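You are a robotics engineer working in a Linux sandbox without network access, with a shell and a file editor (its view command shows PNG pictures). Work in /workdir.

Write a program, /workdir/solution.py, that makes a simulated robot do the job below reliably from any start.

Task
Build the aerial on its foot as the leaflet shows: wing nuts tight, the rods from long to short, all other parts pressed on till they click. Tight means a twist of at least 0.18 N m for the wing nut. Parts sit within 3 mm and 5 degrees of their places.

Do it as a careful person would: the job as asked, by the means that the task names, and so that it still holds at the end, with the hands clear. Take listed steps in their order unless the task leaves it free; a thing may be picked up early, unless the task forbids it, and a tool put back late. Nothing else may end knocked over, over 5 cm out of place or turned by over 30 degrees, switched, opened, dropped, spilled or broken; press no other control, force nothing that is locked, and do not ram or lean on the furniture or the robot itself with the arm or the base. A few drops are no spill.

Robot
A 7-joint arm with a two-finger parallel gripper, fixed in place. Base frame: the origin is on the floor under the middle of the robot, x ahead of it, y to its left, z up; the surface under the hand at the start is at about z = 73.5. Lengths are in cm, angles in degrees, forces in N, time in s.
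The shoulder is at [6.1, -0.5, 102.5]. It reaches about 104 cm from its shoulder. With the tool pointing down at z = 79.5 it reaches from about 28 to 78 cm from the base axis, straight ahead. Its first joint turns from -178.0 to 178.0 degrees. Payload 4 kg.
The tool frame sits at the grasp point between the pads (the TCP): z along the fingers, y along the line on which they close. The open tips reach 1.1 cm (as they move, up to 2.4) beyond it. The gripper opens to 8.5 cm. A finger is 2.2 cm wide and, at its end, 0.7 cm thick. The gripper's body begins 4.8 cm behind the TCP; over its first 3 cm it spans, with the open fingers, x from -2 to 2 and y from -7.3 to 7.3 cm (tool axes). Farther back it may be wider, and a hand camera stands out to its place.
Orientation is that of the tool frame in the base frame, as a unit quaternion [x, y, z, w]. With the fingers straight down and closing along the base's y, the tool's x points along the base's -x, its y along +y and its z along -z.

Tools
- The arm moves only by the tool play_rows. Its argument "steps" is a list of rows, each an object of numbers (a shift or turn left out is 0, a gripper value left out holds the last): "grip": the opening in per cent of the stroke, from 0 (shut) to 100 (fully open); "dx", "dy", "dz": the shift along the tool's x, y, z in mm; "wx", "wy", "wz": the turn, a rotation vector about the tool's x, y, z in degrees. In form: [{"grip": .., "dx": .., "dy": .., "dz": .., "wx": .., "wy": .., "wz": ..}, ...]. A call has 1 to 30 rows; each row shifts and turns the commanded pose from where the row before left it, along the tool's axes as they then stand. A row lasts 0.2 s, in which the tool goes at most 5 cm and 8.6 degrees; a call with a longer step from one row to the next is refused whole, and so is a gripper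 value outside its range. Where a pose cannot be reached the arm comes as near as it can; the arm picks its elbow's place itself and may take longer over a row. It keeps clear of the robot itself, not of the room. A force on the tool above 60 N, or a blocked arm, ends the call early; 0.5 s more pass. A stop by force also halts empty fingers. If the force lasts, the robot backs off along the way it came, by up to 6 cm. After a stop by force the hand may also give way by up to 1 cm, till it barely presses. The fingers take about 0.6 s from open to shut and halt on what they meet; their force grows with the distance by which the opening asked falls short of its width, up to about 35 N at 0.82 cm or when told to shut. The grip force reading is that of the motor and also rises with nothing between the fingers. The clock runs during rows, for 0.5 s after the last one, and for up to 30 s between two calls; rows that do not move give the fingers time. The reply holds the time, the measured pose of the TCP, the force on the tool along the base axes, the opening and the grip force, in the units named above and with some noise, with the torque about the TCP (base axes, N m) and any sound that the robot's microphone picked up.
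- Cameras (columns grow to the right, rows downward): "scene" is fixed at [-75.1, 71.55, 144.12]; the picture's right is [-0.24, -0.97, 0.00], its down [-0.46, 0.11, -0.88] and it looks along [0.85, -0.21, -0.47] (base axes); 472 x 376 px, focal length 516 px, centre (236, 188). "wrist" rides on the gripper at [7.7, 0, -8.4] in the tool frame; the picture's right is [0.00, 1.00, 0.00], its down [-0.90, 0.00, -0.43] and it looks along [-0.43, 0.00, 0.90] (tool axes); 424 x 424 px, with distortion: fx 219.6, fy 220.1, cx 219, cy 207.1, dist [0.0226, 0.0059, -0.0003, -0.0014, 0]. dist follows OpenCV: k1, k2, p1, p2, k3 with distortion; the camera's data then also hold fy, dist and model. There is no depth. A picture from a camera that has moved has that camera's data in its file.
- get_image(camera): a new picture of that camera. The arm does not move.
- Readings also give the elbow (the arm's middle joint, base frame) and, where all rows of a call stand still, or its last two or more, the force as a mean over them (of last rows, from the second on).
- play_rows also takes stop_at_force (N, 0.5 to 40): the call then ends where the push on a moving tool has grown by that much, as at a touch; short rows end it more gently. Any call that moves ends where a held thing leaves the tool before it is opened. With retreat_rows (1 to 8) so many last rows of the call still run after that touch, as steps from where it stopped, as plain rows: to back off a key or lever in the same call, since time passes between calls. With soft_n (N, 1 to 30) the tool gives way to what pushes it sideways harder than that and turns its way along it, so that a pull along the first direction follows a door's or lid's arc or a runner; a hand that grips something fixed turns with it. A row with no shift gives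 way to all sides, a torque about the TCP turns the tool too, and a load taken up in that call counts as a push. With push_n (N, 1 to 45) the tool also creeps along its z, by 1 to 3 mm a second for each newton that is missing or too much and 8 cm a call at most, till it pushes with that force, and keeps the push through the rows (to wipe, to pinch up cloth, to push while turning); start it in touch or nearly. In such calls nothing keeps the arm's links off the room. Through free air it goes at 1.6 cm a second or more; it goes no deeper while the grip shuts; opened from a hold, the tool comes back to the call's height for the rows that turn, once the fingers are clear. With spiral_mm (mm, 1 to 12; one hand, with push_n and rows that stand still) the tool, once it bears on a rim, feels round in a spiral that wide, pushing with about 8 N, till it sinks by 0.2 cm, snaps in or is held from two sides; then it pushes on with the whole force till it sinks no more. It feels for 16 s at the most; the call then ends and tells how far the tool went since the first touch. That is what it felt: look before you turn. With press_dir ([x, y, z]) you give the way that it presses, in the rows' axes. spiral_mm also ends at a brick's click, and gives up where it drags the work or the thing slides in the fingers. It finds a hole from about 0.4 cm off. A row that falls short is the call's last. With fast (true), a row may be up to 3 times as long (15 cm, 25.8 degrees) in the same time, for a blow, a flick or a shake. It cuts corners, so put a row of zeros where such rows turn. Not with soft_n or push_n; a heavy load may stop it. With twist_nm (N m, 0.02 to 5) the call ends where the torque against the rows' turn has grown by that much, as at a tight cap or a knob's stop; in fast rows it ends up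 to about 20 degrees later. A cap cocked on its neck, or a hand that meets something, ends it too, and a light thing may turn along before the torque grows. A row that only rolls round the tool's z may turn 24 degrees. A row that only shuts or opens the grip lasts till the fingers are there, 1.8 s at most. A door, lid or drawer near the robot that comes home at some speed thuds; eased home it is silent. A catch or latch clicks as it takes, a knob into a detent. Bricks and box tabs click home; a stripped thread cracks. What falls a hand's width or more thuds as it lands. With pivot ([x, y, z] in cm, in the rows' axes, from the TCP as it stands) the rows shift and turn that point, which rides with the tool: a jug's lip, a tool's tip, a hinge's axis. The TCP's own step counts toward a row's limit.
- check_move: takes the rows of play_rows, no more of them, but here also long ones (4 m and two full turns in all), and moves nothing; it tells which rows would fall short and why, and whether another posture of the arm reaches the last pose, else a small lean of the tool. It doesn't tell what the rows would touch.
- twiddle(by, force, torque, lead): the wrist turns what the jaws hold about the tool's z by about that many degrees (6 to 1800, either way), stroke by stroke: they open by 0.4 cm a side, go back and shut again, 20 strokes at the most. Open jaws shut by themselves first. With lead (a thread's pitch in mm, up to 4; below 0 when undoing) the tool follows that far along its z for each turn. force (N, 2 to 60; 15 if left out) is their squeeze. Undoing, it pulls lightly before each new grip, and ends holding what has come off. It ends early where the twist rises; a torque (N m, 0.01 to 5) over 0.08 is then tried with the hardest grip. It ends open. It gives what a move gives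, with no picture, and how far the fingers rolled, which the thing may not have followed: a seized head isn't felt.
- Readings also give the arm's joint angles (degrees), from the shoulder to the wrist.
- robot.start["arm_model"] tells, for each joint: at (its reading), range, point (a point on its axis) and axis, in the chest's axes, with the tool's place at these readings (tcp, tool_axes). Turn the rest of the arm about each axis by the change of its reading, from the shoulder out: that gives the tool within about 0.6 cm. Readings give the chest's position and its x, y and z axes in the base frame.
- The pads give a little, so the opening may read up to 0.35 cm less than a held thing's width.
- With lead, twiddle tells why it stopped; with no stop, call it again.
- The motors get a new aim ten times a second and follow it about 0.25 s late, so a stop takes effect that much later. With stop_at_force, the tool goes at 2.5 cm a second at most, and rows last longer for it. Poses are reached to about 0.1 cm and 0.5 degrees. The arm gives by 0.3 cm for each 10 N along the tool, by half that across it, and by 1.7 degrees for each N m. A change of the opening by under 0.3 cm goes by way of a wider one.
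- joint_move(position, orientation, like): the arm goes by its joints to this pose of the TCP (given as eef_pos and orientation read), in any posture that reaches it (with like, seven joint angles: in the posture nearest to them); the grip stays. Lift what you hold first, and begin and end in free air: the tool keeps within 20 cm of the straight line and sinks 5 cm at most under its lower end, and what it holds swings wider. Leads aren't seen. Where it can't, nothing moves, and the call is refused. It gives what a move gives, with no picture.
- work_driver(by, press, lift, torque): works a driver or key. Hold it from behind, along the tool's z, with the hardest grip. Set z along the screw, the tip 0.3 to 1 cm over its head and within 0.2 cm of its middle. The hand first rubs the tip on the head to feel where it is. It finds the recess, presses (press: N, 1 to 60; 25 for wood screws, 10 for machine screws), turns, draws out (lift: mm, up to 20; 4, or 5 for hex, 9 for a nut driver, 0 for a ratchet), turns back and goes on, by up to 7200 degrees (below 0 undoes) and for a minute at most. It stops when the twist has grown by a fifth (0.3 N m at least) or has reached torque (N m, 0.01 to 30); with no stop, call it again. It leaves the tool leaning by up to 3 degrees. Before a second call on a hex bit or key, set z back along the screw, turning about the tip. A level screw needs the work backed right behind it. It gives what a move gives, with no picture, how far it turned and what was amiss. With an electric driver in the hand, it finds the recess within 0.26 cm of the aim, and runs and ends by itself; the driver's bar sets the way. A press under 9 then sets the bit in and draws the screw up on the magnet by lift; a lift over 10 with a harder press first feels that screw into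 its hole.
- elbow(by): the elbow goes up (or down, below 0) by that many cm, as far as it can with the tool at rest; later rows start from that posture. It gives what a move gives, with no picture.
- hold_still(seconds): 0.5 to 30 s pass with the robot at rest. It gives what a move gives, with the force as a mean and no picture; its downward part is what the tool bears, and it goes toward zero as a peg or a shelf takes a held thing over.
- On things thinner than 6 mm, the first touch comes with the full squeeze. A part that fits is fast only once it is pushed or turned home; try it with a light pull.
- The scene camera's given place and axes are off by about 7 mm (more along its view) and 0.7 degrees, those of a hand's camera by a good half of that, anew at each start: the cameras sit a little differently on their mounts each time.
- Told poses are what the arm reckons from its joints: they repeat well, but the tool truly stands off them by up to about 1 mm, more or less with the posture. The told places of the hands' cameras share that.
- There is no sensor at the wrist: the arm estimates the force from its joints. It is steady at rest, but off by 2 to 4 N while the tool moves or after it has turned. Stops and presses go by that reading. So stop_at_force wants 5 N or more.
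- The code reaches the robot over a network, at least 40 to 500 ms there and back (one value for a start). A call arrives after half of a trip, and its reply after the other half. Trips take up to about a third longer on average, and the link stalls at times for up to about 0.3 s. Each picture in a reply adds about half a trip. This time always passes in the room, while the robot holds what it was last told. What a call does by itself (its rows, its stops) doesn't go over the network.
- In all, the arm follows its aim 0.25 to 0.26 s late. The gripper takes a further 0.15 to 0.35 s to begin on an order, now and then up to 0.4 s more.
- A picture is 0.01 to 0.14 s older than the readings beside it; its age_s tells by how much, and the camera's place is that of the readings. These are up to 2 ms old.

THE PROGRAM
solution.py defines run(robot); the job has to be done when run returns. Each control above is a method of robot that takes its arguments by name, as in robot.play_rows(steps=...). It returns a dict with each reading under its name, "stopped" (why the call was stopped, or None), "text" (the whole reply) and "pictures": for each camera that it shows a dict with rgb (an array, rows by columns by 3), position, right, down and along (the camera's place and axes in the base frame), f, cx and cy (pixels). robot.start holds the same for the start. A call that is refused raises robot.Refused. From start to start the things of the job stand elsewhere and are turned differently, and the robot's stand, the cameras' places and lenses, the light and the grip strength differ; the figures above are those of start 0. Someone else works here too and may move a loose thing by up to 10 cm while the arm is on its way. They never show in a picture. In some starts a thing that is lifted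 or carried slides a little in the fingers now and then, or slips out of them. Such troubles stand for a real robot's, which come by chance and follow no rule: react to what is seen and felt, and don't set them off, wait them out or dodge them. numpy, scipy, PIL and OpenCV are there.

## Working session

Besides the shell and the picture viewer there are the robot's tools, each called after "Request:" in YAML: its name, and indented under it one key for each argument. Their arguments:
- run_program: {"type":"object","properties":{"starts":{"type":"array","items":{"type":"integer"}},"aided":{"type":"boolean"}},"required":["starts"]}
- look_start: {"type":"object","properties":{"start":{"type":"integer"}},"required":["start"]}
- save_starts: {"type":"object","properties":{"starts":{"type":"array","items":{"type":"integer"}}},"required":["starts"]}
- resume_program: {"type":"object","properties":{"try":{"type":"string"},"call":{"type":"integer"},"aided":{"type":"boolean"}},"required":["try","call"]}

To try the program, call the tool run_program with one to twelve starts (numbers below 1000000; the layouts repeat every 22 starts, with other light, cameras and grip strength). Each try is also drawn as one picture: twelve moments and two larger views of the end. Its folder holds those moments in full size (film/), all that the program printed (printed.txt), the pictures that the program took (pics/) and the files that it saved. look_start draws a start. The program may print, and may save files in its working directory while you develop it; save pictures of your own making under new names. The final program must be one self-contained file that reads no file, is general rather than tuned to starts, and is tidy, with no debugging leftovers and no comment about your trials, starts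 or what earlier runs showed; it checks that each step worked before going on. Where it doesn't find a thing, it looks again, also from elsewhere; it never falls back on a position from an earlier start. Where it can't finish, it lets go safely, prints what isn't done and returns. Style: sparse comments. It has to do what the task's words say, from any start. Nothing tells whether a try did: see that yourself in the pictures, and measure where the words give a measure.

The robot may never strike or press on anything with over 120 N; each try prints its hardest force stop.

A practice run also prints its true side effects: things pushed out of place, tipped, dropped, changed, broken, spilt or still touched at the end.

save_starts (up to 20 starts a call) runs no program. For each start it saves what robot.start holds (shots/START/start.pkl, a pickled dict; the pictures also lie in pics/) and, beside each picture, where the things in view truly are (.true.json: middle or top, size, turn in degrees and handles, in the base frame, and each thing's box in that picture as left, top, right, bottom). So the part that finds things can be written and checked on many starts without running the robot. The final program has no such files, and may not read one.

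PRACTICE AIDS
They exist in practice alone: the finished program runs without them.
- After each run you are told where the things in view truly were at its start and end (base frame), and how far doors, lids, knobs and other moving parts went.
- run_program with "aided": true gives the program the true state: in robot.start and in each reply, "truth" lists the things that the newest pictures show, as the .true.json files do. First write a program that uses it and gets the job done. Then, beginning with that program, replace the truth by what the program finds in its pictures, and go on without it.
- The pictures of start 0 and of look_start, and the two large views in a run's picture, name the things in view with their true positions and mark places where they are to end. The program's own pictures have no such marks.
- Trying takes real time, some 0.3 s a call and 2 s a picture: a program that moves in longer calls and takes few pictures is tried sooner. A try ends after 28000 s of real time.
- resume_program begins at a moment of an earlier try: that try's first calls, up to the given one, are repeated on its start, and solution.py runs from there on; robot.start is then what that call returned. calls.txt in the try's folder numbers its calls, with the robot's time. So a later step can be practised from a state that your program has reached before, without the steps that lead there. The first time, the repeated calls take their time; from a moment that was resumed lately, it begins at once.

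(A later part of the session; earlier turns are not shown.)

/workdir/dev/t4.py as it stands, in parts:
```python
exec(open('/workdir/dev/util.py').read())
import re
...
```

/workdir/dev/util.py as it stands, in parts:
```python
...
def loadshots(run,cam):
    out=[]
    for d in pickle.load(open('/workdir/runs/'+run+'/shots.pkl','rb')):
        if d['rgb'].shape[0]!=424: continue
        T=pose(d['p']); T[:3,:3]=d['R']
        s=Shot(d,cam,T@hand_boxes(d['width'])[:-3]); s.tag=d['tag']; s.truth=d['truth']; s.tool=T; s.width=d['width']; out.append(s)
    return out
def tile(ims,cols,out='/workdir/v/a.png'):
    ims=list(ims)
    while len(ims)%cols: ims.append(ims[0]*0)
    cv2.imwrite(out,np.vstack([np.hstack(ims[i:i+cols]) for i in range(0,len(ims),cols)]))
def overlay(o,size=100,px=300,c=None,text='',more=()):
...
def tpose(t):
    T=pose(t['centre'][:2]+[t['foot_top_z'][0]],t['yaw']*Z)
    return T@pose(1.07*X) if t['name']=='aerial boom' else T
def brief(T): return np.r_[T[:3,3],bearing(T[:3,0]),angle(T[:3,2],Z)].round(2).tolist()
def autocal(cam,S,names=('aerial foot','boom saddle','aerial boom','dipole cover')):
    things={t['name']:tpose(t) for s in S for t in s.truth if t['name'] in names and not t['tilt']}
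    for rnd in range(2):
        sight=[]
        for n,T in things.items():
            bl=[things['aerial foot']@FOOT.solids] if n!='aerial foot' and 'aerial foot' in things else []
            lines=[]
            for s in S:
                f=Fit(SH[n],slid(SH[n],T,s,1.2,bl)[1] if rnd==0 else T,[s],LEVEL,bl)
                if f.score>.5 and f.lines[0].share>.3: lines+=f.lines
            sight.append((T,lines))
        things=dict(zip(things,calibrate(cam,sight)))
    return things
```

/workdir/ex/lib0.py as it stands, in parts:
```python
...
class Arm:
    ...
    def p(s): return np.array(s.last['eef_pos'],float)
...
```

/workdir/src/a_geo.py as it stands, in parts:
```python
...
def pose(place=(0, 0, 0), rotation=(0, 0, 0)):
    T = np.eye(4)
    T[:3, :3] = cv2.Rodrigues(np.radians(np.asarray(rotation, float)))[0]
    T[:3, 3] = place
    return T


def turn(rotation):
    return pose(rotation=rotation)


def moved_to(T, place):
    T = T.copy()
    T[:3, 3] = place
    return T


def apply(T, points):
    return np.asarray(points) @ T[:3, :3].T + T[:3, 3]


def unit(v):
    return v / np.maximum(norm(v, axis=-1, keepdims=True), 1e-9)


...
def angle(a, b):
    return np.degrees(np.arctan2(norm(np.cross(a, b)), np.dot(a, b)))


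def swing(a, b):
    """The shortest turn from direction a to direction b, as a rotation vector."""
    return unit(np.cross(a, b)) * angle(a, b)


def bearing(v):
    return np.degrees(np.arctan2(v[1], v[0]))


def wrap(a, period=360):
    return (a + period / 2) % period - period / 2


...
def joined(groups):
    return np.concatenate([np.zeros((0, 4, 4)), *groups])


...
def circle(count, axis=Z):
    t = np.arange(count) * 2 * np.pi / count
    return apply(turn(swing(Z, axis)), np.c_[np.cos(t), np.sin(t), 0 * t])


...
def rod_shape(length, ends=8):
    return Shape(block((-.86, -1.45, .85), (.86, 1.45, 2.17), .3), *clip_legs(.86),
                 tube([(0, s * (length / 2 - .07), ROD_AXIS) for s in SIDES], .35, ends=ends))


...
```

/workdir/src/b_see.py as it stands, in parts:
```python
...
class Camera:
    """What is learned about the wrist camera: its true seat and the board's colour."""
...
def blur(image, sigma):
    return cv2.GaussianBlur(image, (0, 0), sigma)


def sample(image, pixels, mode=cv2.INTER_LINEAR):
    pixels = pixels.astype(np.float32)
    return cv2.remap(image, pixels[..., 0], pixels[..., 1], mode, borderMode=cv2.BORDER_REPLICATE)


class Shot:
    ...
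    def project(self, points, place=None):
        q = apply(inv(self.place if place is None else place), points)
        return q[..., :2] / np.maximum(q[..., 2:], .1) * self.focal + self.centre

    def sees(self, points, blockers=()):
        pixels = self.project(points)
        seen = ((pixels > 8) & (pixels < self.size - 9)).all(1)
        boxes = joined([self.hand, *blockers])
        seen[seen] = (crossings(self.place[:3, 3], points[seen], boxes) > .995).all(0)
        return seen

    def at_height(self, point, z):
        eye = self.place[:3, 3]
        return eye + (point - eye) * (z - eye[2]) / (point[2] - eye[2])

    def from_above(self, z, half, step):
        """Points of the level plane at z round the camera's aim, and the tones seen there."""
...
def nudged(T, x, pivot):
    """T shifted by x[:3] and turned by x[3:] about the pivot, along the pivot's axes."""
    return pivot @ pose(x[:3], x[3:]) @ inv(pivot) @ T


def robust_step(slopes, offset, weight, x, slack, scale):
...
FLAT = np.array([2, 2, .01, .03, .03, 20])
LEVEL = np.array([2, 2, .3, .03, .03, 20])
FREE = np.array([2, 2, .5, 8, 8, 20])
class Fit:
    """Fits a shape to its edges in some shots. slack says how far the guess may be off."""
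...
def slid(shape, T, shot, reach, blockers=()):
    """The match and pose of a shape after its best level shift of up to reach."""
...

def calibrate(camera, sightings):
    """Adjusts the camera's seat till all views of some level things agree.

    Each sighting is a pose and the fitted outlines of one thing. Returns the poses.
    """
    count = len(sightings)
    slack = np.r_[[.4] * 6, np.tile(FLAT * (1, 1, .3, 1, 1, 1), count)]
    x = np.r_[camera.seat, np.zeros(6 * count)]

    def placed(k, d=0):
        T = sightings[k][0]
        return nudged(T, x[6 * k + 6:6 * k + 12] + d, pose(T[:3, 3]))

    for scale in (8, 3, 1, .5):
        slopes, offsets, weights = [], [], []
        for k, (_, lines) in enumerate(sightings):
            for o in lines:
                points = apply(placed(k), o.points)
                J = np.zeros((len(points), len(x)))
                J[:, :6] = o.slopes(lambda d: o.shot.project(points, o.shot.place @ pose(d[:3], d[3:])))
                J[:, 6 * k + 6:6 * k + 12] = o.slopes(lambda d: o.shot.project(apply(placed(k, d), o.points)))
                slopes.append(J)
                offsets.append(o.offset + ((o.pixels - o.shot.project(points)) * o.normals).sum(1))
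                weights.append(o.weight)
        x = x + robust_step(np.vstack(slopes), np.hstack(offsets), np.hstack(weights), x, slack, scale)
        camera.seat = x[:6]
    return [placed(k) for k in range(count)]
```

```bash
cd /workdir; python3 - <<'E'
s=open('src/b_see.py').read()
a=s.index("def calibrate(")
s=s[:a]+'''def calibrate(camera, T, lines):
    """Adjusts the camera's seat till all outlines of one level thing agree on its pose."""
    x, pivot = np.r_[camera.seat, np.zeros(6)], pose(T[:3, 3])
    for scale in (8, 3, 1, .5):
        slopes, offsets = [], []
        for o in lines:
            points = apply(nudged(T, x[6:], pivot), o.points)
            by_seat = o.slopes(lambda d: o.shot.project(points, o.shot.place @ pose(d[:3], d[3:])))
            by_pose = o.slopes(lambda d: o.shot.project(apply(nudged(T, x[6:] + d, pivot), o.points)))
            slopes.append(np.c_[by_seat, by_pose])
            offsets.append(o.offset + ((o.pixels - o.shot.project(points)) * o.normals).sum(1))
        x = x + robust_step(np.vstack(slopes), np.hstack(offsets), np.hstack([o.weight for o in lines]),
                            x, np.r_[[.4] * 6, FLAT], scale)
        camera.seat = x[:6]
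    return nudged(T, x[6:], pivot)


# Blobs that hint at a part: weights of the three tones, radius, least strength.
BLUE = (0, 1, 0), 2.3, .15
ORANGE = (0, -1, 0), 1.6, .1
GREEN = (0, 0, 1), 1.1, .06
RED = (0, -.5, -1), .5, .1
BLACK = (-1, .5, 0), 1., .1
HOLE = (-1, 0, 0), .24, .07
PALE = (0, 1, 0), 1.5, .025
STEEL = (0, 1, 0), .55, .02
DISC = (-1, 1, 0), 5.5, .1


def blobs(shot, cue, z):
    """Where a shot shows such blobs, as points at height z."""
    weights, radius, least = cue
    step = min(radius / 2, .4)
    points, tone = shot.from_above(z, 1.2 * (shot.place[2, 3] - z), step)
    smooth = blur(tone @ np.float32(weights), radius / step)
    (yy, yx), (_, xx) = [np.gradient(g * (radius / step) ** 2) for g in np.gradient(smooth)]
    strength = np.sqrt(np.maximum(xx * yy - yx ** 2, 0)) * (xx < 0)
    return points[(strength > least) & (strength == cv2.dilate(strength, np.ones((7, 7))))]
'''
open('src/b_see.py','w').write(s)
E
cat > src/d_parts.py <<'E'


# ---------------------------------------------------------------- parts

class Kind:
    """How one sort of part looks, may lie and can be held.

    cues: blobs, each with the point of the part that it marks. rests: the part's directions
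    that may point up. grips: middle, closing axis and width; the first is used to mount it,
    with the fingertips at height tips. stroke: how far above its seat it first touches.
    """

    def __init__(self, name, shape, cues, rests, grips, tips, stroke, probe=None):
        self.name, self.shape, self.cues, self.rests = name, shape, cues, rests
        self.grips = [(np.array(middle, float), axis, width) for middle, axis, width in grips]
        self.tips, self.stroke, self.probe = tips, stroke, probe or shape


def rod_kind(name, length):
    return Kind(name, rod_shape(length), [(BLACK, 1.4 * Z)], (Z, X, -Z), [(1.5 * Z, X, 1.8)],
                1.05, .85, probe=rod_shape(11, ends=0))


saddle = Kind('saddle', SADDLE, [(BLUE, .5 * Z)], (Z, unit(.2 * Y - Z), X), [(.4 * Z, X, 3.6)], .14, 4.3)
boom = Kind('boom', BOOM, [(RED, (19.6, 0, 1))], (Z, Y, -Y), [((-1.8, 0, .75), Y, 1.5)], .3, 2.)
plate = Kind('clamp plate', PLATE, [(HOLE, (0, 2.5, .9))], (Z,), [(.45 * Z, X, 2.2)], .17, 2.)
nut = Kind('wing nut', NUT, [(HOLE, Z), (STEEL, Z)], (Z,), [(1.1 * Z, X, 2.95), (.7 * Z, Y, 1.35)], .4, .6)
dipole = Kind('dipole', DIPOLE, [(PALE, 1.8 * Z)], (Z, -Z, X), [(1.7 * Z, X, 3.6)], 1.05, .85)
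balun = Kind('balun', BALUN, [(GREEN, Z)], (Z, X, Y, -Z), [(Z, X, 1.9), (Z, Y, 2.9)], 1.15, .9)
cover = Kind('cover', COVER, [(ORANGE, .75 * Z)], (Z, X, Y), [(.75 * Z, X, 3.6), (.75 * Z, Y, 4.6)], .3, 1.1)
reflector = rod_kind('reflector', 25)
long_rod = rod_kind('long rod', 18)
medium_rod = rod_kind('medium rod', 15.5)
short_rod = rod_kind('short rod', 13)
RODS = reflector, long_rod, medium_rod, short_rod
FAMILIES = (saddle,), (cover,), (balun,), (boom,), RODS, (dipole,), (plate,), (nut,)

# The leaflet's steps: each part and its seat in the foot's frame, x towards the red cap.
LEAFLET = [(saddle, (0, 0, 6.6)), (boom, (0, 0, 7.4)), (plate, (0, 0, 8.9)),
           (nut, (0, -2.5, 9.8)), (nut, (0, 2.5, 9.8)),
           (dipole, (-14.2, 0, 8.07)), (reflector, (-20, 0, 8.07)),
           (balun, (-14.2, 0, 9.67)), (cover, (-14.2, 0, 10.57)),
           (long_rod, (-8.8, 0, 8.07)), (long_rod, (-4.6, 0, 8.07)),
           (medium_rod, (4.6, 0, 8.07)), (medium_rod, (9, 0, 8.07)),
           (short_rod, (13.4, 0, 8.07)), (short_rod, (17.8, 0, 8.07))]


class Part:
    def __init__(self, kind, T):
        self.kind, self.pose = kind, T

    @property
    def boxes(self):
        return self.pose @ self.kind.shape.solids

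    @property
    def middle(self):
        return apply(self.pose, self.kind.shape.middle)


# ---------------------------------------------------------------- bench

TABLE_HEIGHT, BOARD_THICKNESS = 73.5, 1.1
STAND = box((-25, -15, 0), (15, 15, 108))


def largest_patch(mask, points):
    mask = cv2.morphologyEx(mask.astype(np.uint8), cv2.MORPH_OPEN, np.ones((3, 3)))
    contours = cv2.findContours(mask, cv2.RETR_EXTERNAL, cv2.CHAIN_APPROX_SIMPLE)[0]
    contour = max(contours, key=cv2.contourArea, default=np.zeros((1, 1, 2), int))[:, 0]
    return points[contour[:, 1], contour[:, 0], :2].astype(np.float32)


class Bench:
    """What is known of the board, the leaflet, the aerial and the loose parts."""

    def __init__(self):
        self.level = TABLE_HEIGHT + BOARD_THICKNESS
        self.foot = self.board = self.leaflet = None
        self.mounted, self.loose = [], []

    def map_board(self, shot):
        points, tone = shot.from_above(self.level, 62, .3)
        tone = blur(tone, .7)
        beige = (tone[..., 0] > -.7) & (abs(tone[..., 1]) < .1) & (abs(tone[..., 2]) < .06)
        flat = apply(inv(self.foot), points)
        (u, v), size, yaw = cv2.minAreaRect(largest_patch(beige, flat))
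        if size[0] < size[1]:
            size, yaw = size[::-1], yaw + 90
        half = np.array(size) / 2
        frame = self.foot @ pose((u, v, 0), wrap(yaw, 180) * Z)
        self.board = frame @ box((*-half, -BOARD_THICKNESS), (*half, 0))

        flat = apply(inv(frame), points)
        paper = (tone[..., 0] > -.2) & (tone[..., 1] > .04) & (abs(flat[..., 1] - half[1] - 11) < 10)
        rim = cv2.approxPolyDP(cv2.convexHull(largest_patch(paper & (abs(flat[..., 0]) < half[0]), flat)), 1, True)
        edges = [(a, b) for a, b in zip(rim[:, 0], np.roll(rim[:, 0], -1, 0)) if abs(b[0] - a[0]) > 25]
        whole_side = half * (-1, 1) + (0, 3), half + (0, 3)
        a, b = min(edges, key=lambda e: e[0][1] + e[1][1], default=whole_side)
        foot = frame @ pose((*(a + b) / 2, 0), wrap(bearing(b - a), 180) * Z)
        self.leaflet = foot @ turn(-28 * X) @ box((-norm(b - a) / 2 - 1, 0, -1), (norm(b - a) / 2 + 1, 15, 30))

    def inside(self, points):
        """How far points lie inside the board's edges, along its length and its width."""
        return (1 - abs(apply(inv(self.board), points)[..., :2])) * norm(self.board[:3, :2], axis=0)

    def levels(self, point):
        inside = self.inside(point).min()
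        options = ((0, inside > -2), (-BOARD_THICKNESS, inside < 2), (1, norm((point - self.foot[:3, 3])[:2]) < 7.5))
        return [self.level + z for z, possible in options if possible]

    def ground(self):
        table = self.board @ box((-2, -1.1, -5), (2, 4, -1))
        return np.array([self.board, table])

    def aerial(self, mounted=None):
        parts = self.mounted if mounted is None else mounted
        return self.foot @ joined([FOOT.solids, *[p.boxes for p in parts]])

    def things(self, but=None, mounted=None):
        others = [p.boxes for p in self.loose if p is not but]
        return joined([[self.leaflet, STAND], self.aerial(mounted), *others])

    def spot(self, family, shots, but=None, near=None, radius=15):
        """Finds parts of a family that are not yet on record, the part but excepted."""
        seeds = [(norm(seed - shot.place[:3, 3]), seed, anchor, shot)
                 for shot in shots for cue, anchor in family[0].cues
                 for seed in blobs(shot, cue, self.level + 1)
                 if (self.inside(seed) > (-25, -14)).all() and apply(inv(self.board), seed)[1] > -1.1
                 and (near is None or norm(seed - near) < radius)]
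        found = []
        for _, seed, anchor, shot in sorted(seeds, key=lambda s: s[0]):
            known = joined([self.things(but), *[p.boxes for p in found]])
            probes = shot.at_height(seed, self.level) + .35 * circle(4)
            if shot.sees(probes, [known]).all():
                part = self.identify(family, seed, anchor, shot, shots, [known])
                found += [part] if part else []
        return found

    def guesses(self, kind, seed, anchor, shot, blockers):
        """Rough poses of a part whose anchor shows at the seed, for each way it may lie."""
        span = norm(kind.probe.corners - anchor, axis=1).max()
        inside = self.inside(seed)
        k = inside.argmin()
        outward = unit(self.board[:3, k]) * np.sign(apply(inv(self.board), seed)[k])
        leans = (0, 17, 34) if abs(inside[k]) < 2.5 and span < 5 else (0,)
        best = []
        for up, lean in itertools.product(kind.rests, leans):
            lying = turn(swing(up, Z) if up[2] > -1 else 180 * Y)
            half_turn = abs(up[2]) == 1 and not np.any(anchor[:2])
            tried = []
            for yaw in np.arange(0, 180 if half_turn else 360, np.clip(30 / span, 2, 12)):
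                T = turn(lean * np.cross(Z, outward)) @ turn(yaw * Z) @ lying
                height = apply(T, anchor)[2] - apply(T, kind.probe.corners)[:, 2].min()
                place = shot.at_height(seed, np.mean(self.levels(seed)) + height)
                tried.append(slid(kind.probe, moved_to(T, place - apply(T, anchor)), shot, .6, blockers))
            best.append(max(tried, key=lambda t: t[0]))
        top = max(match for match, _ in best)
        return [T for match, T in best if match > max(.22, .7 * top)]

    def settle(self, shape, guess, shots, blockers):
        """The best fit near a guess: flat on the board or table unless it clearly leans."""
        free = Fit(shape, guess, shots, FREE, blockers, (7, 5, 4, 3, 2, 2))
        fits = [(free.score - .04, free)]
        up = free.pose[2, :3]
        if abs(up).max() > np.cos(np.radians(12)):
            level = free.pose @ turn(swing(np.round(up), up))
            middle = apply(free.pose, shape.middle)
            level = pose(middle - apply(level, shape.middle)) @ level
            for z in self.levels(middle):
                drop = z - apply(level, shape.corners)[:, 2].min()
                place = shots[0].at_height(middle, middle[2] + drop)
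                flat = Fit(shape, pose(place - middle) @ level, shots, FLAT, blockers, (3, 2, 2))
                fits.append((flat.score, flat))
        return max(fits, key=lambda f: f[0])

    def identify(self, family, seed, anchor, shot, shots, blockers):
        kind = family[0]
        others = [s for s in shots if s is not shot and s.sees(seed[None], blockers)[0]]
        views = [shot] + sorted(others, key=lambda s: norm(s.place[:3, 3] - seed))[:2]
        fits = [self.settle(kind.probe, T, views, blockers) for T in self.guesses(kind, seed, anchor, shot, blockers)]
        if not fits:
            return None
        rough = max(fits, key=lambda f: f[0])[1]
        slack = FLAT if abs(rough.pose[2, :3]).max() > .99999 else FREE
        fits = [(k, Fit(k.shape, rough.pose, views, slack, blockers, (2, 2))) for k in family]
        kind, fit = max(fits, key=lambda f: f[1].evidence)
        part = Part(kind, fit.pose)
        part.fit = fit #DEV
        return part if fit.score > ACCEPT else None


ACCEPT = .35
E
python3 - <<'E'
s=open('/workdir/dev/util.py').read()
s=s[:s.index('def autocal')]+'''def autocal(cam,S):
    T=[tpose(t) for s in S for t in s.truth if t['name']=='aerial foot'][0]
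    cam.white=np.median(sample(S[0].rgb,S[0].project(apply(T,circle(40)*9))[None])[0],0)
    for rnd in range(2):
        fs=[Fit(FOOT,slid(FOOT,T,s,1.2)[1],[s],LEVEL) for s in S]
        T=calibrate(cam,T,[f.lines[0] for f in fs if f.score>.5])
    return T
NM={'saddle':'boom saddle','boom':'aerial boom','clamp plate':'clamp plate','wing nut':'wing nut','dipole':'dipole loop','balun':'balun block','cover':'dipole cover','reflector':'reflector rod','long rod':'long director rod','medium rod':'medium director rod','short rod':'short director rod'}
def judge(p,truth):
    c=[t for t in truth if t['name']==NM[p.kind.name]]
    if not c: return 99,0,0
    def ctr(t): return apply(p.pose,[-1.07*(p.kind is boom),0,t['size'][2]/2])
    t=min(c,key=lambda t:norm(ctr(t)-t['centre']))
    return round(float(norm(ctr(t)-t['centre'])),2),round(float(angle(p.pose[:3,2],Z))),t['tilt']
'''
open('/workdir/dev/util.py','w').write(s)
E
cat > dev/t6.py <<'E'
exec(open('/workdir/dev/util.py').read())
for run in sys.argv[1:]:
    cam=Camera(); S=loadshots(run,cam); b=Bench(); b.foot=autocal(cam,S); b.map_board(S[0])
    print(run,cam.seat,'board',b.board[:3,3],2*norm(b.board[:3,:2],axis=0),bearing(b.board[:3,0]).round(1),'leaf',apply(inv(b.foot)@b.leaflet,[[-1,-1,-1],[1,-1,-1]]).round(1).tolist())
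    truth=[t for s in S for t in s.truth]
    for fam in FAMILIES:
        t0=time.time(); P=b.spot(fam,S[1:]); b.loose+=[p for p in P if p.fit.score>.55]
        print('  %.1fs'%(time.time()-t0),[(p.kind.name,round(float(p.fit.score),2),judge(p,truth)) for p in P])
E
python3 dev/t6.py 014_start2 014_start3 014_start11 014_start13
```

```text
014_start2 [-0.172 -0.115  0.507 -0.172 -0.213  0.074] board [43.906 26.891 74.051] [86.338 39.032] -45.0 leaf [[-22.4, 18.1, -0.9], [20.3, 22.9, -0.9]]
  0.2s [('saddle', 0.9, (0.21, 0, 0))]
  0.3s [('cover', 0.8, (0.2, 0, 0)), ('cover', 0.38, (68.55, 94, 0))]
  0.2s [('balun', 0.9, (0.19, 0, 0))]
  0.6s [('boom', 0.95, (0.15, 0, 0))]
  6.1s [('reflector', 0.83, (0.24, 0, 0)), ('reflector', 0.5, (6.78, 0, 0)), ('medium rod', 0.71, (0.3, 0, 0)), ('short rod', 0.49, (62.77, 78, 0)), ('long rod', 0.73, (0.23, 0, 0)), ('short rod', 0.79, (0.24, 0, 0)), ('short rod', 0.48, (71.81, 90, 0)), ('reflector', 0.62, (43.49, 180, 0)), ('medium rod', 0.56, (23.16, 90, 0)), ('short rod', 0.73, (0.23, 0, 0)), ('long rod', 0.72, (0.28, 0, 0)), ('long rod', 0.66, (53.91, 180, 0)), ('short rod', 0.5, (64.15, 180, 0)), ('short rod', 0.61, (40.94, 90, 0)), ('medium rod', 0.73, (0.2, 0, 0)), ('short rod', 0.56, (33.77, 90, 0)), ('reflector', 0.69, (74.28, 109, 0)), ('medium rod', 0.67, (32.03, 109, 0)), ('short rod', 0.52, (22.49, 180, 0)), ('short rod', 0.51, (61.98, 0, 0)), ('medium rod', 0.65, (36.17, 11, 0)), ('short rod', 0.39, (63.39, 180, 0)), ('reflector', 0.62, (64.43, 180, 0)), ('medium rod', 0.6, (41.04, 90, 0)), ('medium rod', 0.6, (22.25, 90, 0)), ('reflector', 0.67, (77.5, 180, 0)), ('short rod', 0.36, (84.32, 180, 0)), ('medium rod', 0.63, (34.52, 180, 0)), ('medium rod', 0.55, (28.5, 90, 0)), ('medium rod', 0.65, (20.35, 90, 0))]
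  10.3s [('dipole', 0.39, (8.2, 11, 0)), ('dipole', 0.75, (0.21, 0, 0)), ('dipole', 0.52, (24.17, 180, 0)), ('dipole', 0.52, (25.48, 165, 0)), ('dipole', 0.62, (96.15, 159, 0)), ('dipole', 0.37, (49.71, 156, 0)), ('dipole', 0.37, (32.35, 180, 0)), ('dipole', 0.62, (30.16, 180, 0)), ('dipole', 0.54, (24.67, 0, 0)), ('dipole', 0.37, (99.69, 180, 0))]
  11.5s [('clamp plate', 0.61, (57.99, 9, 0)), ('clamp plate', 0.88, (0.22, 0, 0)), ('clamp plate', 0.59, (46.73, 18, 0)), ('clamp plate', 0.78, (31.52, 21, 0)), ('clamp plate', 0.61, (53.22, 26, 0)), ('clamp plate', 0.75, (32.54, 20, 0)), ('clamp plate', 0.62, (34.15, 10, 0)), ('clamp plate', 0.74, (56.96, 21, 0)), ('clamp plate', 0.57, (34.28, 0, 0)), ('clamp plate', 0.72, (35.66, 22, 0)), ('clamp plate', 0.63, (47.13, 16, 0)), ('clamp plate', 0.54, (57.81, 10, 0)), ('clamp plate', 0.72, (60.12, 19, 0)), ('clamp plate', 0.65, (61.31, 0, 0)), ('clamp plate', 0.75, (37.6, 19, 0)), ('clamp plate', 0.38, (31.48, 0, 0)), ('clamp plate', 0.77, (42.92, 20, 0)), ('clamp plate', 0.55, (46.84, 9, 0)), ('clamp plate', 0.65, (39.64, 0, 0)), ('clamp plate', 0.67, (40.57, 20, 0)), ('clamp plate', 0.61, (28.16, 3, 0)), ('clamp plate', 0.4, (16.31, 0, 0)), ('clamp plate', 0.62, (44.17, 0, 0)), ('clamp plate', 0.74, (22.92, 21, 0)), ('clamp plate', 0.36, (46.43, 13, 0)), ('clamp plate', 0.85, (52.56, 42, 0)), ('clamp plate', 0.78, (52.43, 10, 0)), ('clamp plate', 0.7, (21.24, 25, 0)), ('clamp plate', 0.73, (33.09, 44, 0)), ('clamp plate', 0.58, (31.02, 19, 0)), ('clamp plate', 0.65, (57.0, 22, 0)), ('clamp plate', 0.61, (34.91, 13, 0)), ('clamp plate', 0.54, (60.11, 11, 0)), ('clamp plate', 0.65, (30.51, 20, 0)), ('clamp plate', 0.57, (30.87, 0, 0)), ('clamp plate', 0.51, (50.83, 27, 0)), ('clamp plate', 0.66, (61.77, 0, 0)), ('clamp plate',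 0.7, (27.41, 20, 0)), ('clamp plate', 0.53, (40.62, 0, 0)), ('clamp plate', 0.62, (40.69, 31, 0)), ('clamp plate', 0.69, (26.69, 20, 0)), ('clamp plate', 0.63, (23.12, 27, 0)), ('clamp plate', 0.53, (23.61, 22, 0)), ('clamp plate', 0.68, (46.61, 14, 0)), ('clamp plate', 0.66, (43.44, 2, 0))]
  4.5s [('wing nut', 0.44, (1.2, 0, 0)), ('wing nut', 0.5, (25.32, 24, 0)), ('wing nut', 0.44, (0.71, 0, 0)), ('wing nut', 0.89, (0.25, 1, 0)), ('wing nut', 0.66, (44.99, 0, 0)), ('wing nut', 0.67, (37.56, 0, 0)), ('wing nut', 0.61, (14.89, 6, 0)), ('wing nut', 0.45, (17.95, 0, 0)), ('wing nut', 0.6, (48.43, 0, 0)), ('wing nut', 0.46, (49.32, 0, 0)), ('wing nut', 0.83, (35.44, 68, 0)), ('wing nut', 0.59, (31.16, 41, 0)), ('wing nut', 0.89, (33.8, 70, 0)), ('wing nut', 0.49, (37.51, 30, 0)), ('wing nut', 0.47, (25.79, 48, 0)), ('wing nut', 0.51, (34.92, 31, 0)), ('wing nut', 0.86, (35.56, 69, 0)), ('wing nut', 0.59, (35.53, 37, 0)), ('wing nut', 0.51, (42.29, 0, 0)), ('wing nut', 0.58, (34.28, 30, 0)), ('wing nut', 0.39, (43.09, 0, 0)), ('wing nut', 0.5, (34.89, 41, 0)), ('wing nut', 0.58, (35.85, 33, 0)), ('wing nut', 0.47, (36.34, 31, 0)), ('wing nut', 0.5, (36.6, 32, 0)), ('wing nut', 0.53, (50.38, 0, 0))]
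014_start3 [ 0.14  -0.083 -0.504 -0.113 -0.404 -0.275] board [62.678 14.687 74.054] [118.895  39.582] -44.7 leaf [[-30.3, 18.5, -0.9], [12.0, 20.8, -0.9]]
  0.2s [('saddle', 0.86, (0.55, 0, 0))]
  0.3s [('cover', 0.86, (0.46, 0, 0)), ('cover', 0.38, (61.46, 95, 0))]
  0.2s [('balun', 0.92, (0.46, 0, 0))]
  0.6s [('boom', 0.93, (0.54, 0, 0))]
  4.7s [('reflector', 0.81, (0.39, 5, 0)), ('reflector', 0.55, (5.69, 0, 0)), ('medium rod', 0.67, (0.37, 2, 0)), ('long rod', 0.7, (0.87, 4, 0)), ('short rod', 0.8, (0.51, 0, 0)), ('short rod', 0.45, (49.86, 87, 0)), ('short rod', 0.82, (1.12, 180, 0)), ('short rod', 0.56, (50.88, 180, 0)), ('long rod', 0.58, (0.45, 10, 13)), ('short rod', 0.49, (4.51, 180, 0)), ('reflector', 0.64, (47.07, 161, 0)), ('medium rod', 0.72, (0.51, 0, 0)), ('reflector', 0.64, (76.34, 74, 0)), ('short rod', 0.54, (33.44, 90, 0)), ('short rod', 0.4, (47.41, 180, 0)), ('medium rod', 0.57, (35.78, 0, 0)), ('medium rod', 0.48, (62.72, 99, 0)), ('short rod', 0.43, (82.9, 180, 0)), ('reflector', 0.67, (84.14, 19, 0))]
  9.7s [('dipole', 0.78, (0.44, 0, 0)), ('dipole', 0.47, (56.24, 90, 0)), ('dipole', 0.52, (97.18, 159, 0)), ('dipole', 0.54, (30.37, 180, 0)), ('dipole', 0.59, (81.86, 158, 0))]
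  11.8s [('clamp plate', 0.53, (56.41, 0, 0)), ('clamp plate', 0.45, (54.7, 10, 0)), ('clamp plate', 0.49, (34.54, 0, 0)), ('clamp plate', 0.83, (0.55, 0, 0)), ('clamp plate', 0.56, (46.24, 18, 0)), ('clamp plate', 0.54, (19.36, 0, 0)), ('clamp plate', 0.69, (35.79, 21, 0)), ('clamp plate', 0.71, (23.79, 20, 0)), ('clamp plate', 0.53, (19.93, 0, 0)), ('clamp plate', 0.56, (22.86, 17, 0)), ('clamp plate', 0.68, (38.93, 21, 0)), ('clamp plate', 0.63, (48.98, 21, 0)), ('clamp plate', 0.74, (61.94, 19, 0)), ('clamp plate', 0.66, (31.68, 21, 0)), ('clamp plate', 0.44, (46.11, 14, 0)), ('clamp plate', 0.66, (43.61, 22, 0)), ('clamp plate', 0.65, (46.94, 21, 0)), ('clamp plate', 0.61, (27.94, 0, 0)), ('clamp plate', 0.71, (67.95, 17, 0)), ('clamp plate', 0.7, (44.75, 21, 0)), ('clamp plate', 0.42, (46.67, 12, 0)), ('clamp plate', 0.52, (25.01, 0, 0)), ('clamp plate', 0.71, (24.21, 1, 0)), ('clamp plate', 0.6, (23.99, 0, 0)), ('clamp plate', 0.54, (53.48, 21, 0)), ('clamp plate', 0.38, (19.3, 0, 0)), ('clamp plate', 0.51, (33.6, 22, 0)), ('clamp plate', 0.45, (81.58, 0, 0)), ('clamp plate', 0.7, (21.76, 20, 0)), ('clamp plate', 0.39, (19.7, 0, 0)), ('clamp plate', 0.42, (65.04, 0, 0)), ('clamp plate', 0.44, (67.63, 0, 0))]
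  4.1s [('wing nut', 0.69, (0.45, 0, 0)), ('wing nut', 0.48, (1.42, 10, 0)), ('wing nut', 0.56, (35.1, 47, 0)), ('wing nut', 0.52, (12.23, 25, 0)), ('wing nut', 0.43, (12.2, 0, 0)), ('wing nut', 0.37, (12.27, 0, 0)), ('wing nut', 0.65, (0.53, 0, 0)), ('wing nut', 0.53, (17.33, 0, 0)), ('wing nut', 0.49, (17.04, 41, 0)), ('wing nut', 0.53, (54.71, 40, 0)), ('wing nut', 0.86, (32.48, 66, 0)), ('wing nut', 0.55, (17.17, 14, 0)), ('wing nut', 0.46, (47.81, 0, 0)), ('wing nut', 0.43, (48.43, 6, 0)), ('wing nut', 0.39, (47.82, 0, 0)), ('wing nut', 0.42, (56.49, 36, 0)), ('wing nut', 0.44, (48.63, 0, 0)), ('wing nut', 0.51, (35.63, 18, 0)), ('wing nut', 0.48, (24.27, 44, 0)), ('wing nut', 0.49, (43.33, 45, 0)), ('wing nut', 0.4, (23.0, 55, 0)), ('wing nut', 0.39, (45.12, 31, 0)), ('wing nut', 0.53, (46.16, 40, 0))]
014_start11 [-0.313  0.03  -0.361 -0.337  0.172 -0.204] board [50.391 34.242 74.049] [87.398 39.244] -45.0 leaf [[-15.2, 21.1, -0.9], [27.8, 18.3, -0.9]]
  0.2s [('saddle', 0.86, (0.16, 0, 0))]
  0.1s [('cover', 0.85, (0.24, 0, 0))]
  0.3s [('balun', 0.9, (0.24, 38, 36))]
  0.5s [('boom', 0.91, (0.25, 0, 0))]
  3.3s [('medium rod', 0.67, (0.17, 0, 0)), ('short rod', 0.47, (74.46, 90, 0)), ('reflector', 0.78, (0.21, 0, 0)), ('long rod', 0.69, (0.18, 0, 0)), ('long rod', 0.69, (0.23, 0, 0)), ('medium rod', 0.41, (64.41, 90, 0)), ('short rod', 0.7, (0.17, 0, 0)), ('short rod', 0.81, (0.46, 180, 0)), ('reflector', 0.44, (31.05, 180, 0)), ('medium rod', 0.73, (0.22, 0, 0)), ('short rod', 0.47, (74.41, 90, 0)), ('long rod', 0.53, (34.46, 19, 0)), ('short rod', 0.39, (74.81, 162, 0)), ('reflector', 0.5, (67.43, 109, 0)), ('short rod', 0.39, (21.51, 180, 0)), ('short rod', 0.36, (30.71, 0, 0)), ('medium rod', 0.41, (26.07, 105, 0))]
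  7.3s [('dipole', 0.82, (0.2, 0, 1)), ('dipole', 0.38, (56.8, 0, 1)), ('dipole', 0.39, (19.15, 180, 1)), ('dipole', 0.39, (74.41, 159, 1)), ('dipole', 0.4, (107.64, 152, 1)), ('dipole', 0.63, (58.41, 110, 1)), ('dipole', 0.38, (34.43, 0, 1))]
  7.2s [('clamp plate', 0.39, (77.14, 16, 0)), ('clamp plate', 0.56, (81.0, 9, 0)), ('clamp plate', 0.8, (0.22, 0, 0)), ('clamp plate', 0.37, (77.37, 0, 0)), ('clamp plate', 0.39, (76.85, 0, 0)), ('clamp plate', 0.4, (26.74, 9, 0)), ('clamp plate', 0.61, (77.76, 16, 0)), ('clamp plate', 0.63, (77.57, 0, 0)), ('clamp plate', 0.37, (69.31, 20, 0)), ('clamp plate', 0.44, (44.04, 20, 0)), ('clamp plate', 0.51, (24.18, 0, 0)), ('clamp plate', 0.4, (66.58, 0, 0)), ('clamp plate', 0.57, (42.96, 29, 0)), ('clamp plate', 0.54, (11.9, 20, 0)), ('clamp plate', 0.43, (60.61, 0, 0)), ('clamp plate', 0.42, (12.58, 21, 0)), ('clamp plate', 0.56, (60.47, 21, 0)), ('clamp plate', 0.55, (54.98, 21, 0)), ('clamp plate', 0.58, (59.94, 20, 0)), ('clamp plate', 0.54, (60.44, 21, 0)), ('clamp plate', 0.54, (24.89, 20, 0)), ('clamp plate', 0.4, (14.45, 0, 0)), ('clamp plate', 0.47, (30.58, 33, 0)), ('clamp plate', 0.51, (68.64, 17, 0)), ('clamp plate', 0.38, (70.95, 19, 0)), ('clamp plate', 0.52, (10.18, 21, 0))]
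  4.4s [('wing nut', 0.49, (29.0, 46, 0)), ('wing nut', 0.77, (0.15, 0, 0)), ('wing nut', 0.39, (30.61, 36, 0)), ('wing nut', 0.48, (19.63, 35, 0)), ('wing nut', 0.47, (36.47, 34, 0)), ('wing nut', 0.43, (37.0, 42, 0)), ('wing nut', 0.86, (0.24, 0, 0)), ('wing nut', 0.62, (29.98, 44, 0)), ('wing nut', 0.47, (35.04, 41, 0)), ('wing nut', 0.46, (31.16, 43, 0)), ('wing nut', 0.63, (30.58, 43, 0)), ('wing nut', 0.57, (35.07, 51, 0)), ('wing nut', 0.5, (32.16, 38, 0)), ('wing nut', 0.41, (33.44, 0, 0)), ('wing nut', 0.48, (28.77, 42, 0)), ('wing nut', 0.35, (36.94, 0, 0)), ('wing nut', 0.55, (28.68, 34, 0)), ('wing nut', 0.38, (36.76, 11, 0)), ('wing nut', 0.37, (7.78, 40, 0)), ('wing nut', 0.53, (29.49, 43, 0)), ('wing nut', 0.4, (32.05, 47, 0)), ('wing nut', 0.43, (34.9, 34, 0)), ('wing nut', 0.64, (28.26, 36, 0)), ('wing nut', 0.38, (38.42, 0, 0)), ('wing nut', 0.43, (38.24, 4, 0)), ('wing nut', 0.39, (46.01, 7, 0)), ('wing nut', 0.39, (53.31, 0, 0)), ('wing nut', 0.51, (35.46, 48, 0)), ('wing nut', 0.4, (36.39, 40, 0)), ('wing nut', 0.46, (38.0, 33, 0)), ('wing nut', 0.48, (35.98, 22, 0))]
014_start13 [-0.129 -0.213 -0.449  0.382 -0.221 -0.219] board [47.645 30.566 74.049] [86.359 38.854] -44.8 leaf [[-18.5, 18.1, -0.9], [24.3, 19.5, -0.9]]
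  0.5s [('saddle', 0.81, (0.28, 0, 0))]
  0.3s [('cover', 0.84, (0.25, 0, 0))]
  0.2s [('balun', 0.9, (0.27, 0, 0))]
  0.6s [('boom', 0.93, (0.48, 72, 0))]
  4.8s [('medium rod', 0.71, (0.31, 4, 0)), ('long rod', 0.68, (0.6, 5, 174)), ('reflector', 0.76, (0.22, 0, 0)), ('short rod', 0.81, (0.24, 0, 0)), ('long rod', 0.74, (0.32, 1, 0)), ('short rod', 0.57, (0.3, 0, 0)), ('medium rod', 0.73, (0.3, 0, 0)), ('short rod', 0.45, (54.63, 75, 0)), ('reflector', 0.44, (42.23, 172, 0)), ('reflector', 0.52, (67.79, 0, 0)), ('short rod', 0.38, (61.57, 0, 0)), ('short rod', 0.38, (34.33, 0, 0)), ('short rod', 0.43, (22.85, 108, 0))]
  5.4s [('dipole', 0.82, (0.22, 0, 0)), ('dipole', 0.41, (97.03, 160, 0))]
  6.7s [('clamp plate', 0.79, (0.26, 0, 0)), ('clamp plate', 0.35, (33.08, 0, 0)), ('clamp plate', 0.56, (46.58, 4, 0)), ('clamp plate', 0.71, (57.9, 11, 0)), ('clamp plate', 0.54, (61.39, 16, 0)), ('clamp plate', 0.37, (43.21, 3, 0)), ('clamp plate', 0.65, (31.74, 20, 0)), ('clamp plate', 0.62, (19.55, 20, 0)), ('clamp plate', 0.42, (38.72, 18, 0)), ('clamp plate', 0.58, (23.62, 0, 0)), ('clamp plate', 0.45, (49.3, 21, 0)), ('clamp plate', 0.57, (29.4, 21, 0)), ('clamp plate', 0.62, (25.26, 21, 0)), ('clamp plate', 0.39, (26.32, 0, 0)), ('clamp plate', 0.42, (26.46, 0, 0)), ('clamp plate', 0.61, (24.43, 20, 0)), ('clamp plate', 0.54, (28.06, 3, 0)), ('clamp plate', 0.52, (46.58, 0, 0)), ('clamp plate', 0.59, (61.56, 18, 0)), ('clamp plate', 0.58, (48.16, 21, 0)), ('clamp plate', 0.42, (53.45, 17, 0)), ('clamp plate', 0.45, (80.77, 1, 0)), ('clamp plate', 0.65, (55.74, 9, 0)), ('clamp plate', 0.58, (33.43, 21, 0))]
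  3.7s [('wing nut', 0.73, (0.51, 4, 0)), ('wing nut', 0.41, (0.72, 0, 0)), ('wing nut', 0.78, (0.21, 0, 0)), ('wing nut', 0.51, (33.62, 30, 0)), ('wing nut', 0.65, (38.86, 17, 0)), ('wing nut', 0.37, (37.19, 42, 0)), ('wing nut', 0.46, (41.22, 44, 0)), ('wing nut', 0.43, (40.14, 44, 0)), ('wing nut', 0.44, (37.65, 40, 0)), ('wing nut', 0.43, (33.09, 26, 0)), ('wing nut', 0.49, (37.72, 38, 0)), ('wing nut', 0.72, (34.18, 65, 0)), ('wing nut', 0.36, (37.99, 0, 0)), ('wing nut', 0.44, (37.87, 0, 0)), ('wing nut', 0.38, (37.91, 0, 0)), ('wing nut', 0.61, (44.7, 41, 0)), ('wing nut', 0.49, (36.9, 39, 0)), ('wing nut', 0.43, (34.81, 21, 0)), ('wing nut', 0.44, (47.71, 32, 0)), ('wing nut', 0.41, (36.46, 44, 0)), ('wing nut', 0.39, (51.6, 0, 0))]
```

```bash
cd /workdir; cat > dev/t7.py <<'E'
exec(open('/workdir/dev/util.py').read())
run=sys.argv[1]
cam=Camera(); S=loadshots(run,cam); b=Bench(); b.foot=autocal(cam,S); b.map_board(S[0])
truth=[t for s in S for t in s.truth]; ims=[]
for fam in FAMILIES:
    P=b.spot(fam,S[1:]); b.loose+=[p for p in P if judge(p,truth)[0]<.6]
    for p in [p for p in P if p.fit.score>.55 and fam[0] not in (saddle,cover,balun,boom)][:9 if fam is RODS else 5]:
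        ims.append(overlay(p.fit.lines[0],100,280,text='%s %.2f %d %.1f'%(p.kind.name,p.fit.score,len(p.fit.lines),p.middle[2])))
tile(ims,6)
E
python3 dev/t7.py 014_start2
```

```text
(no output)
```

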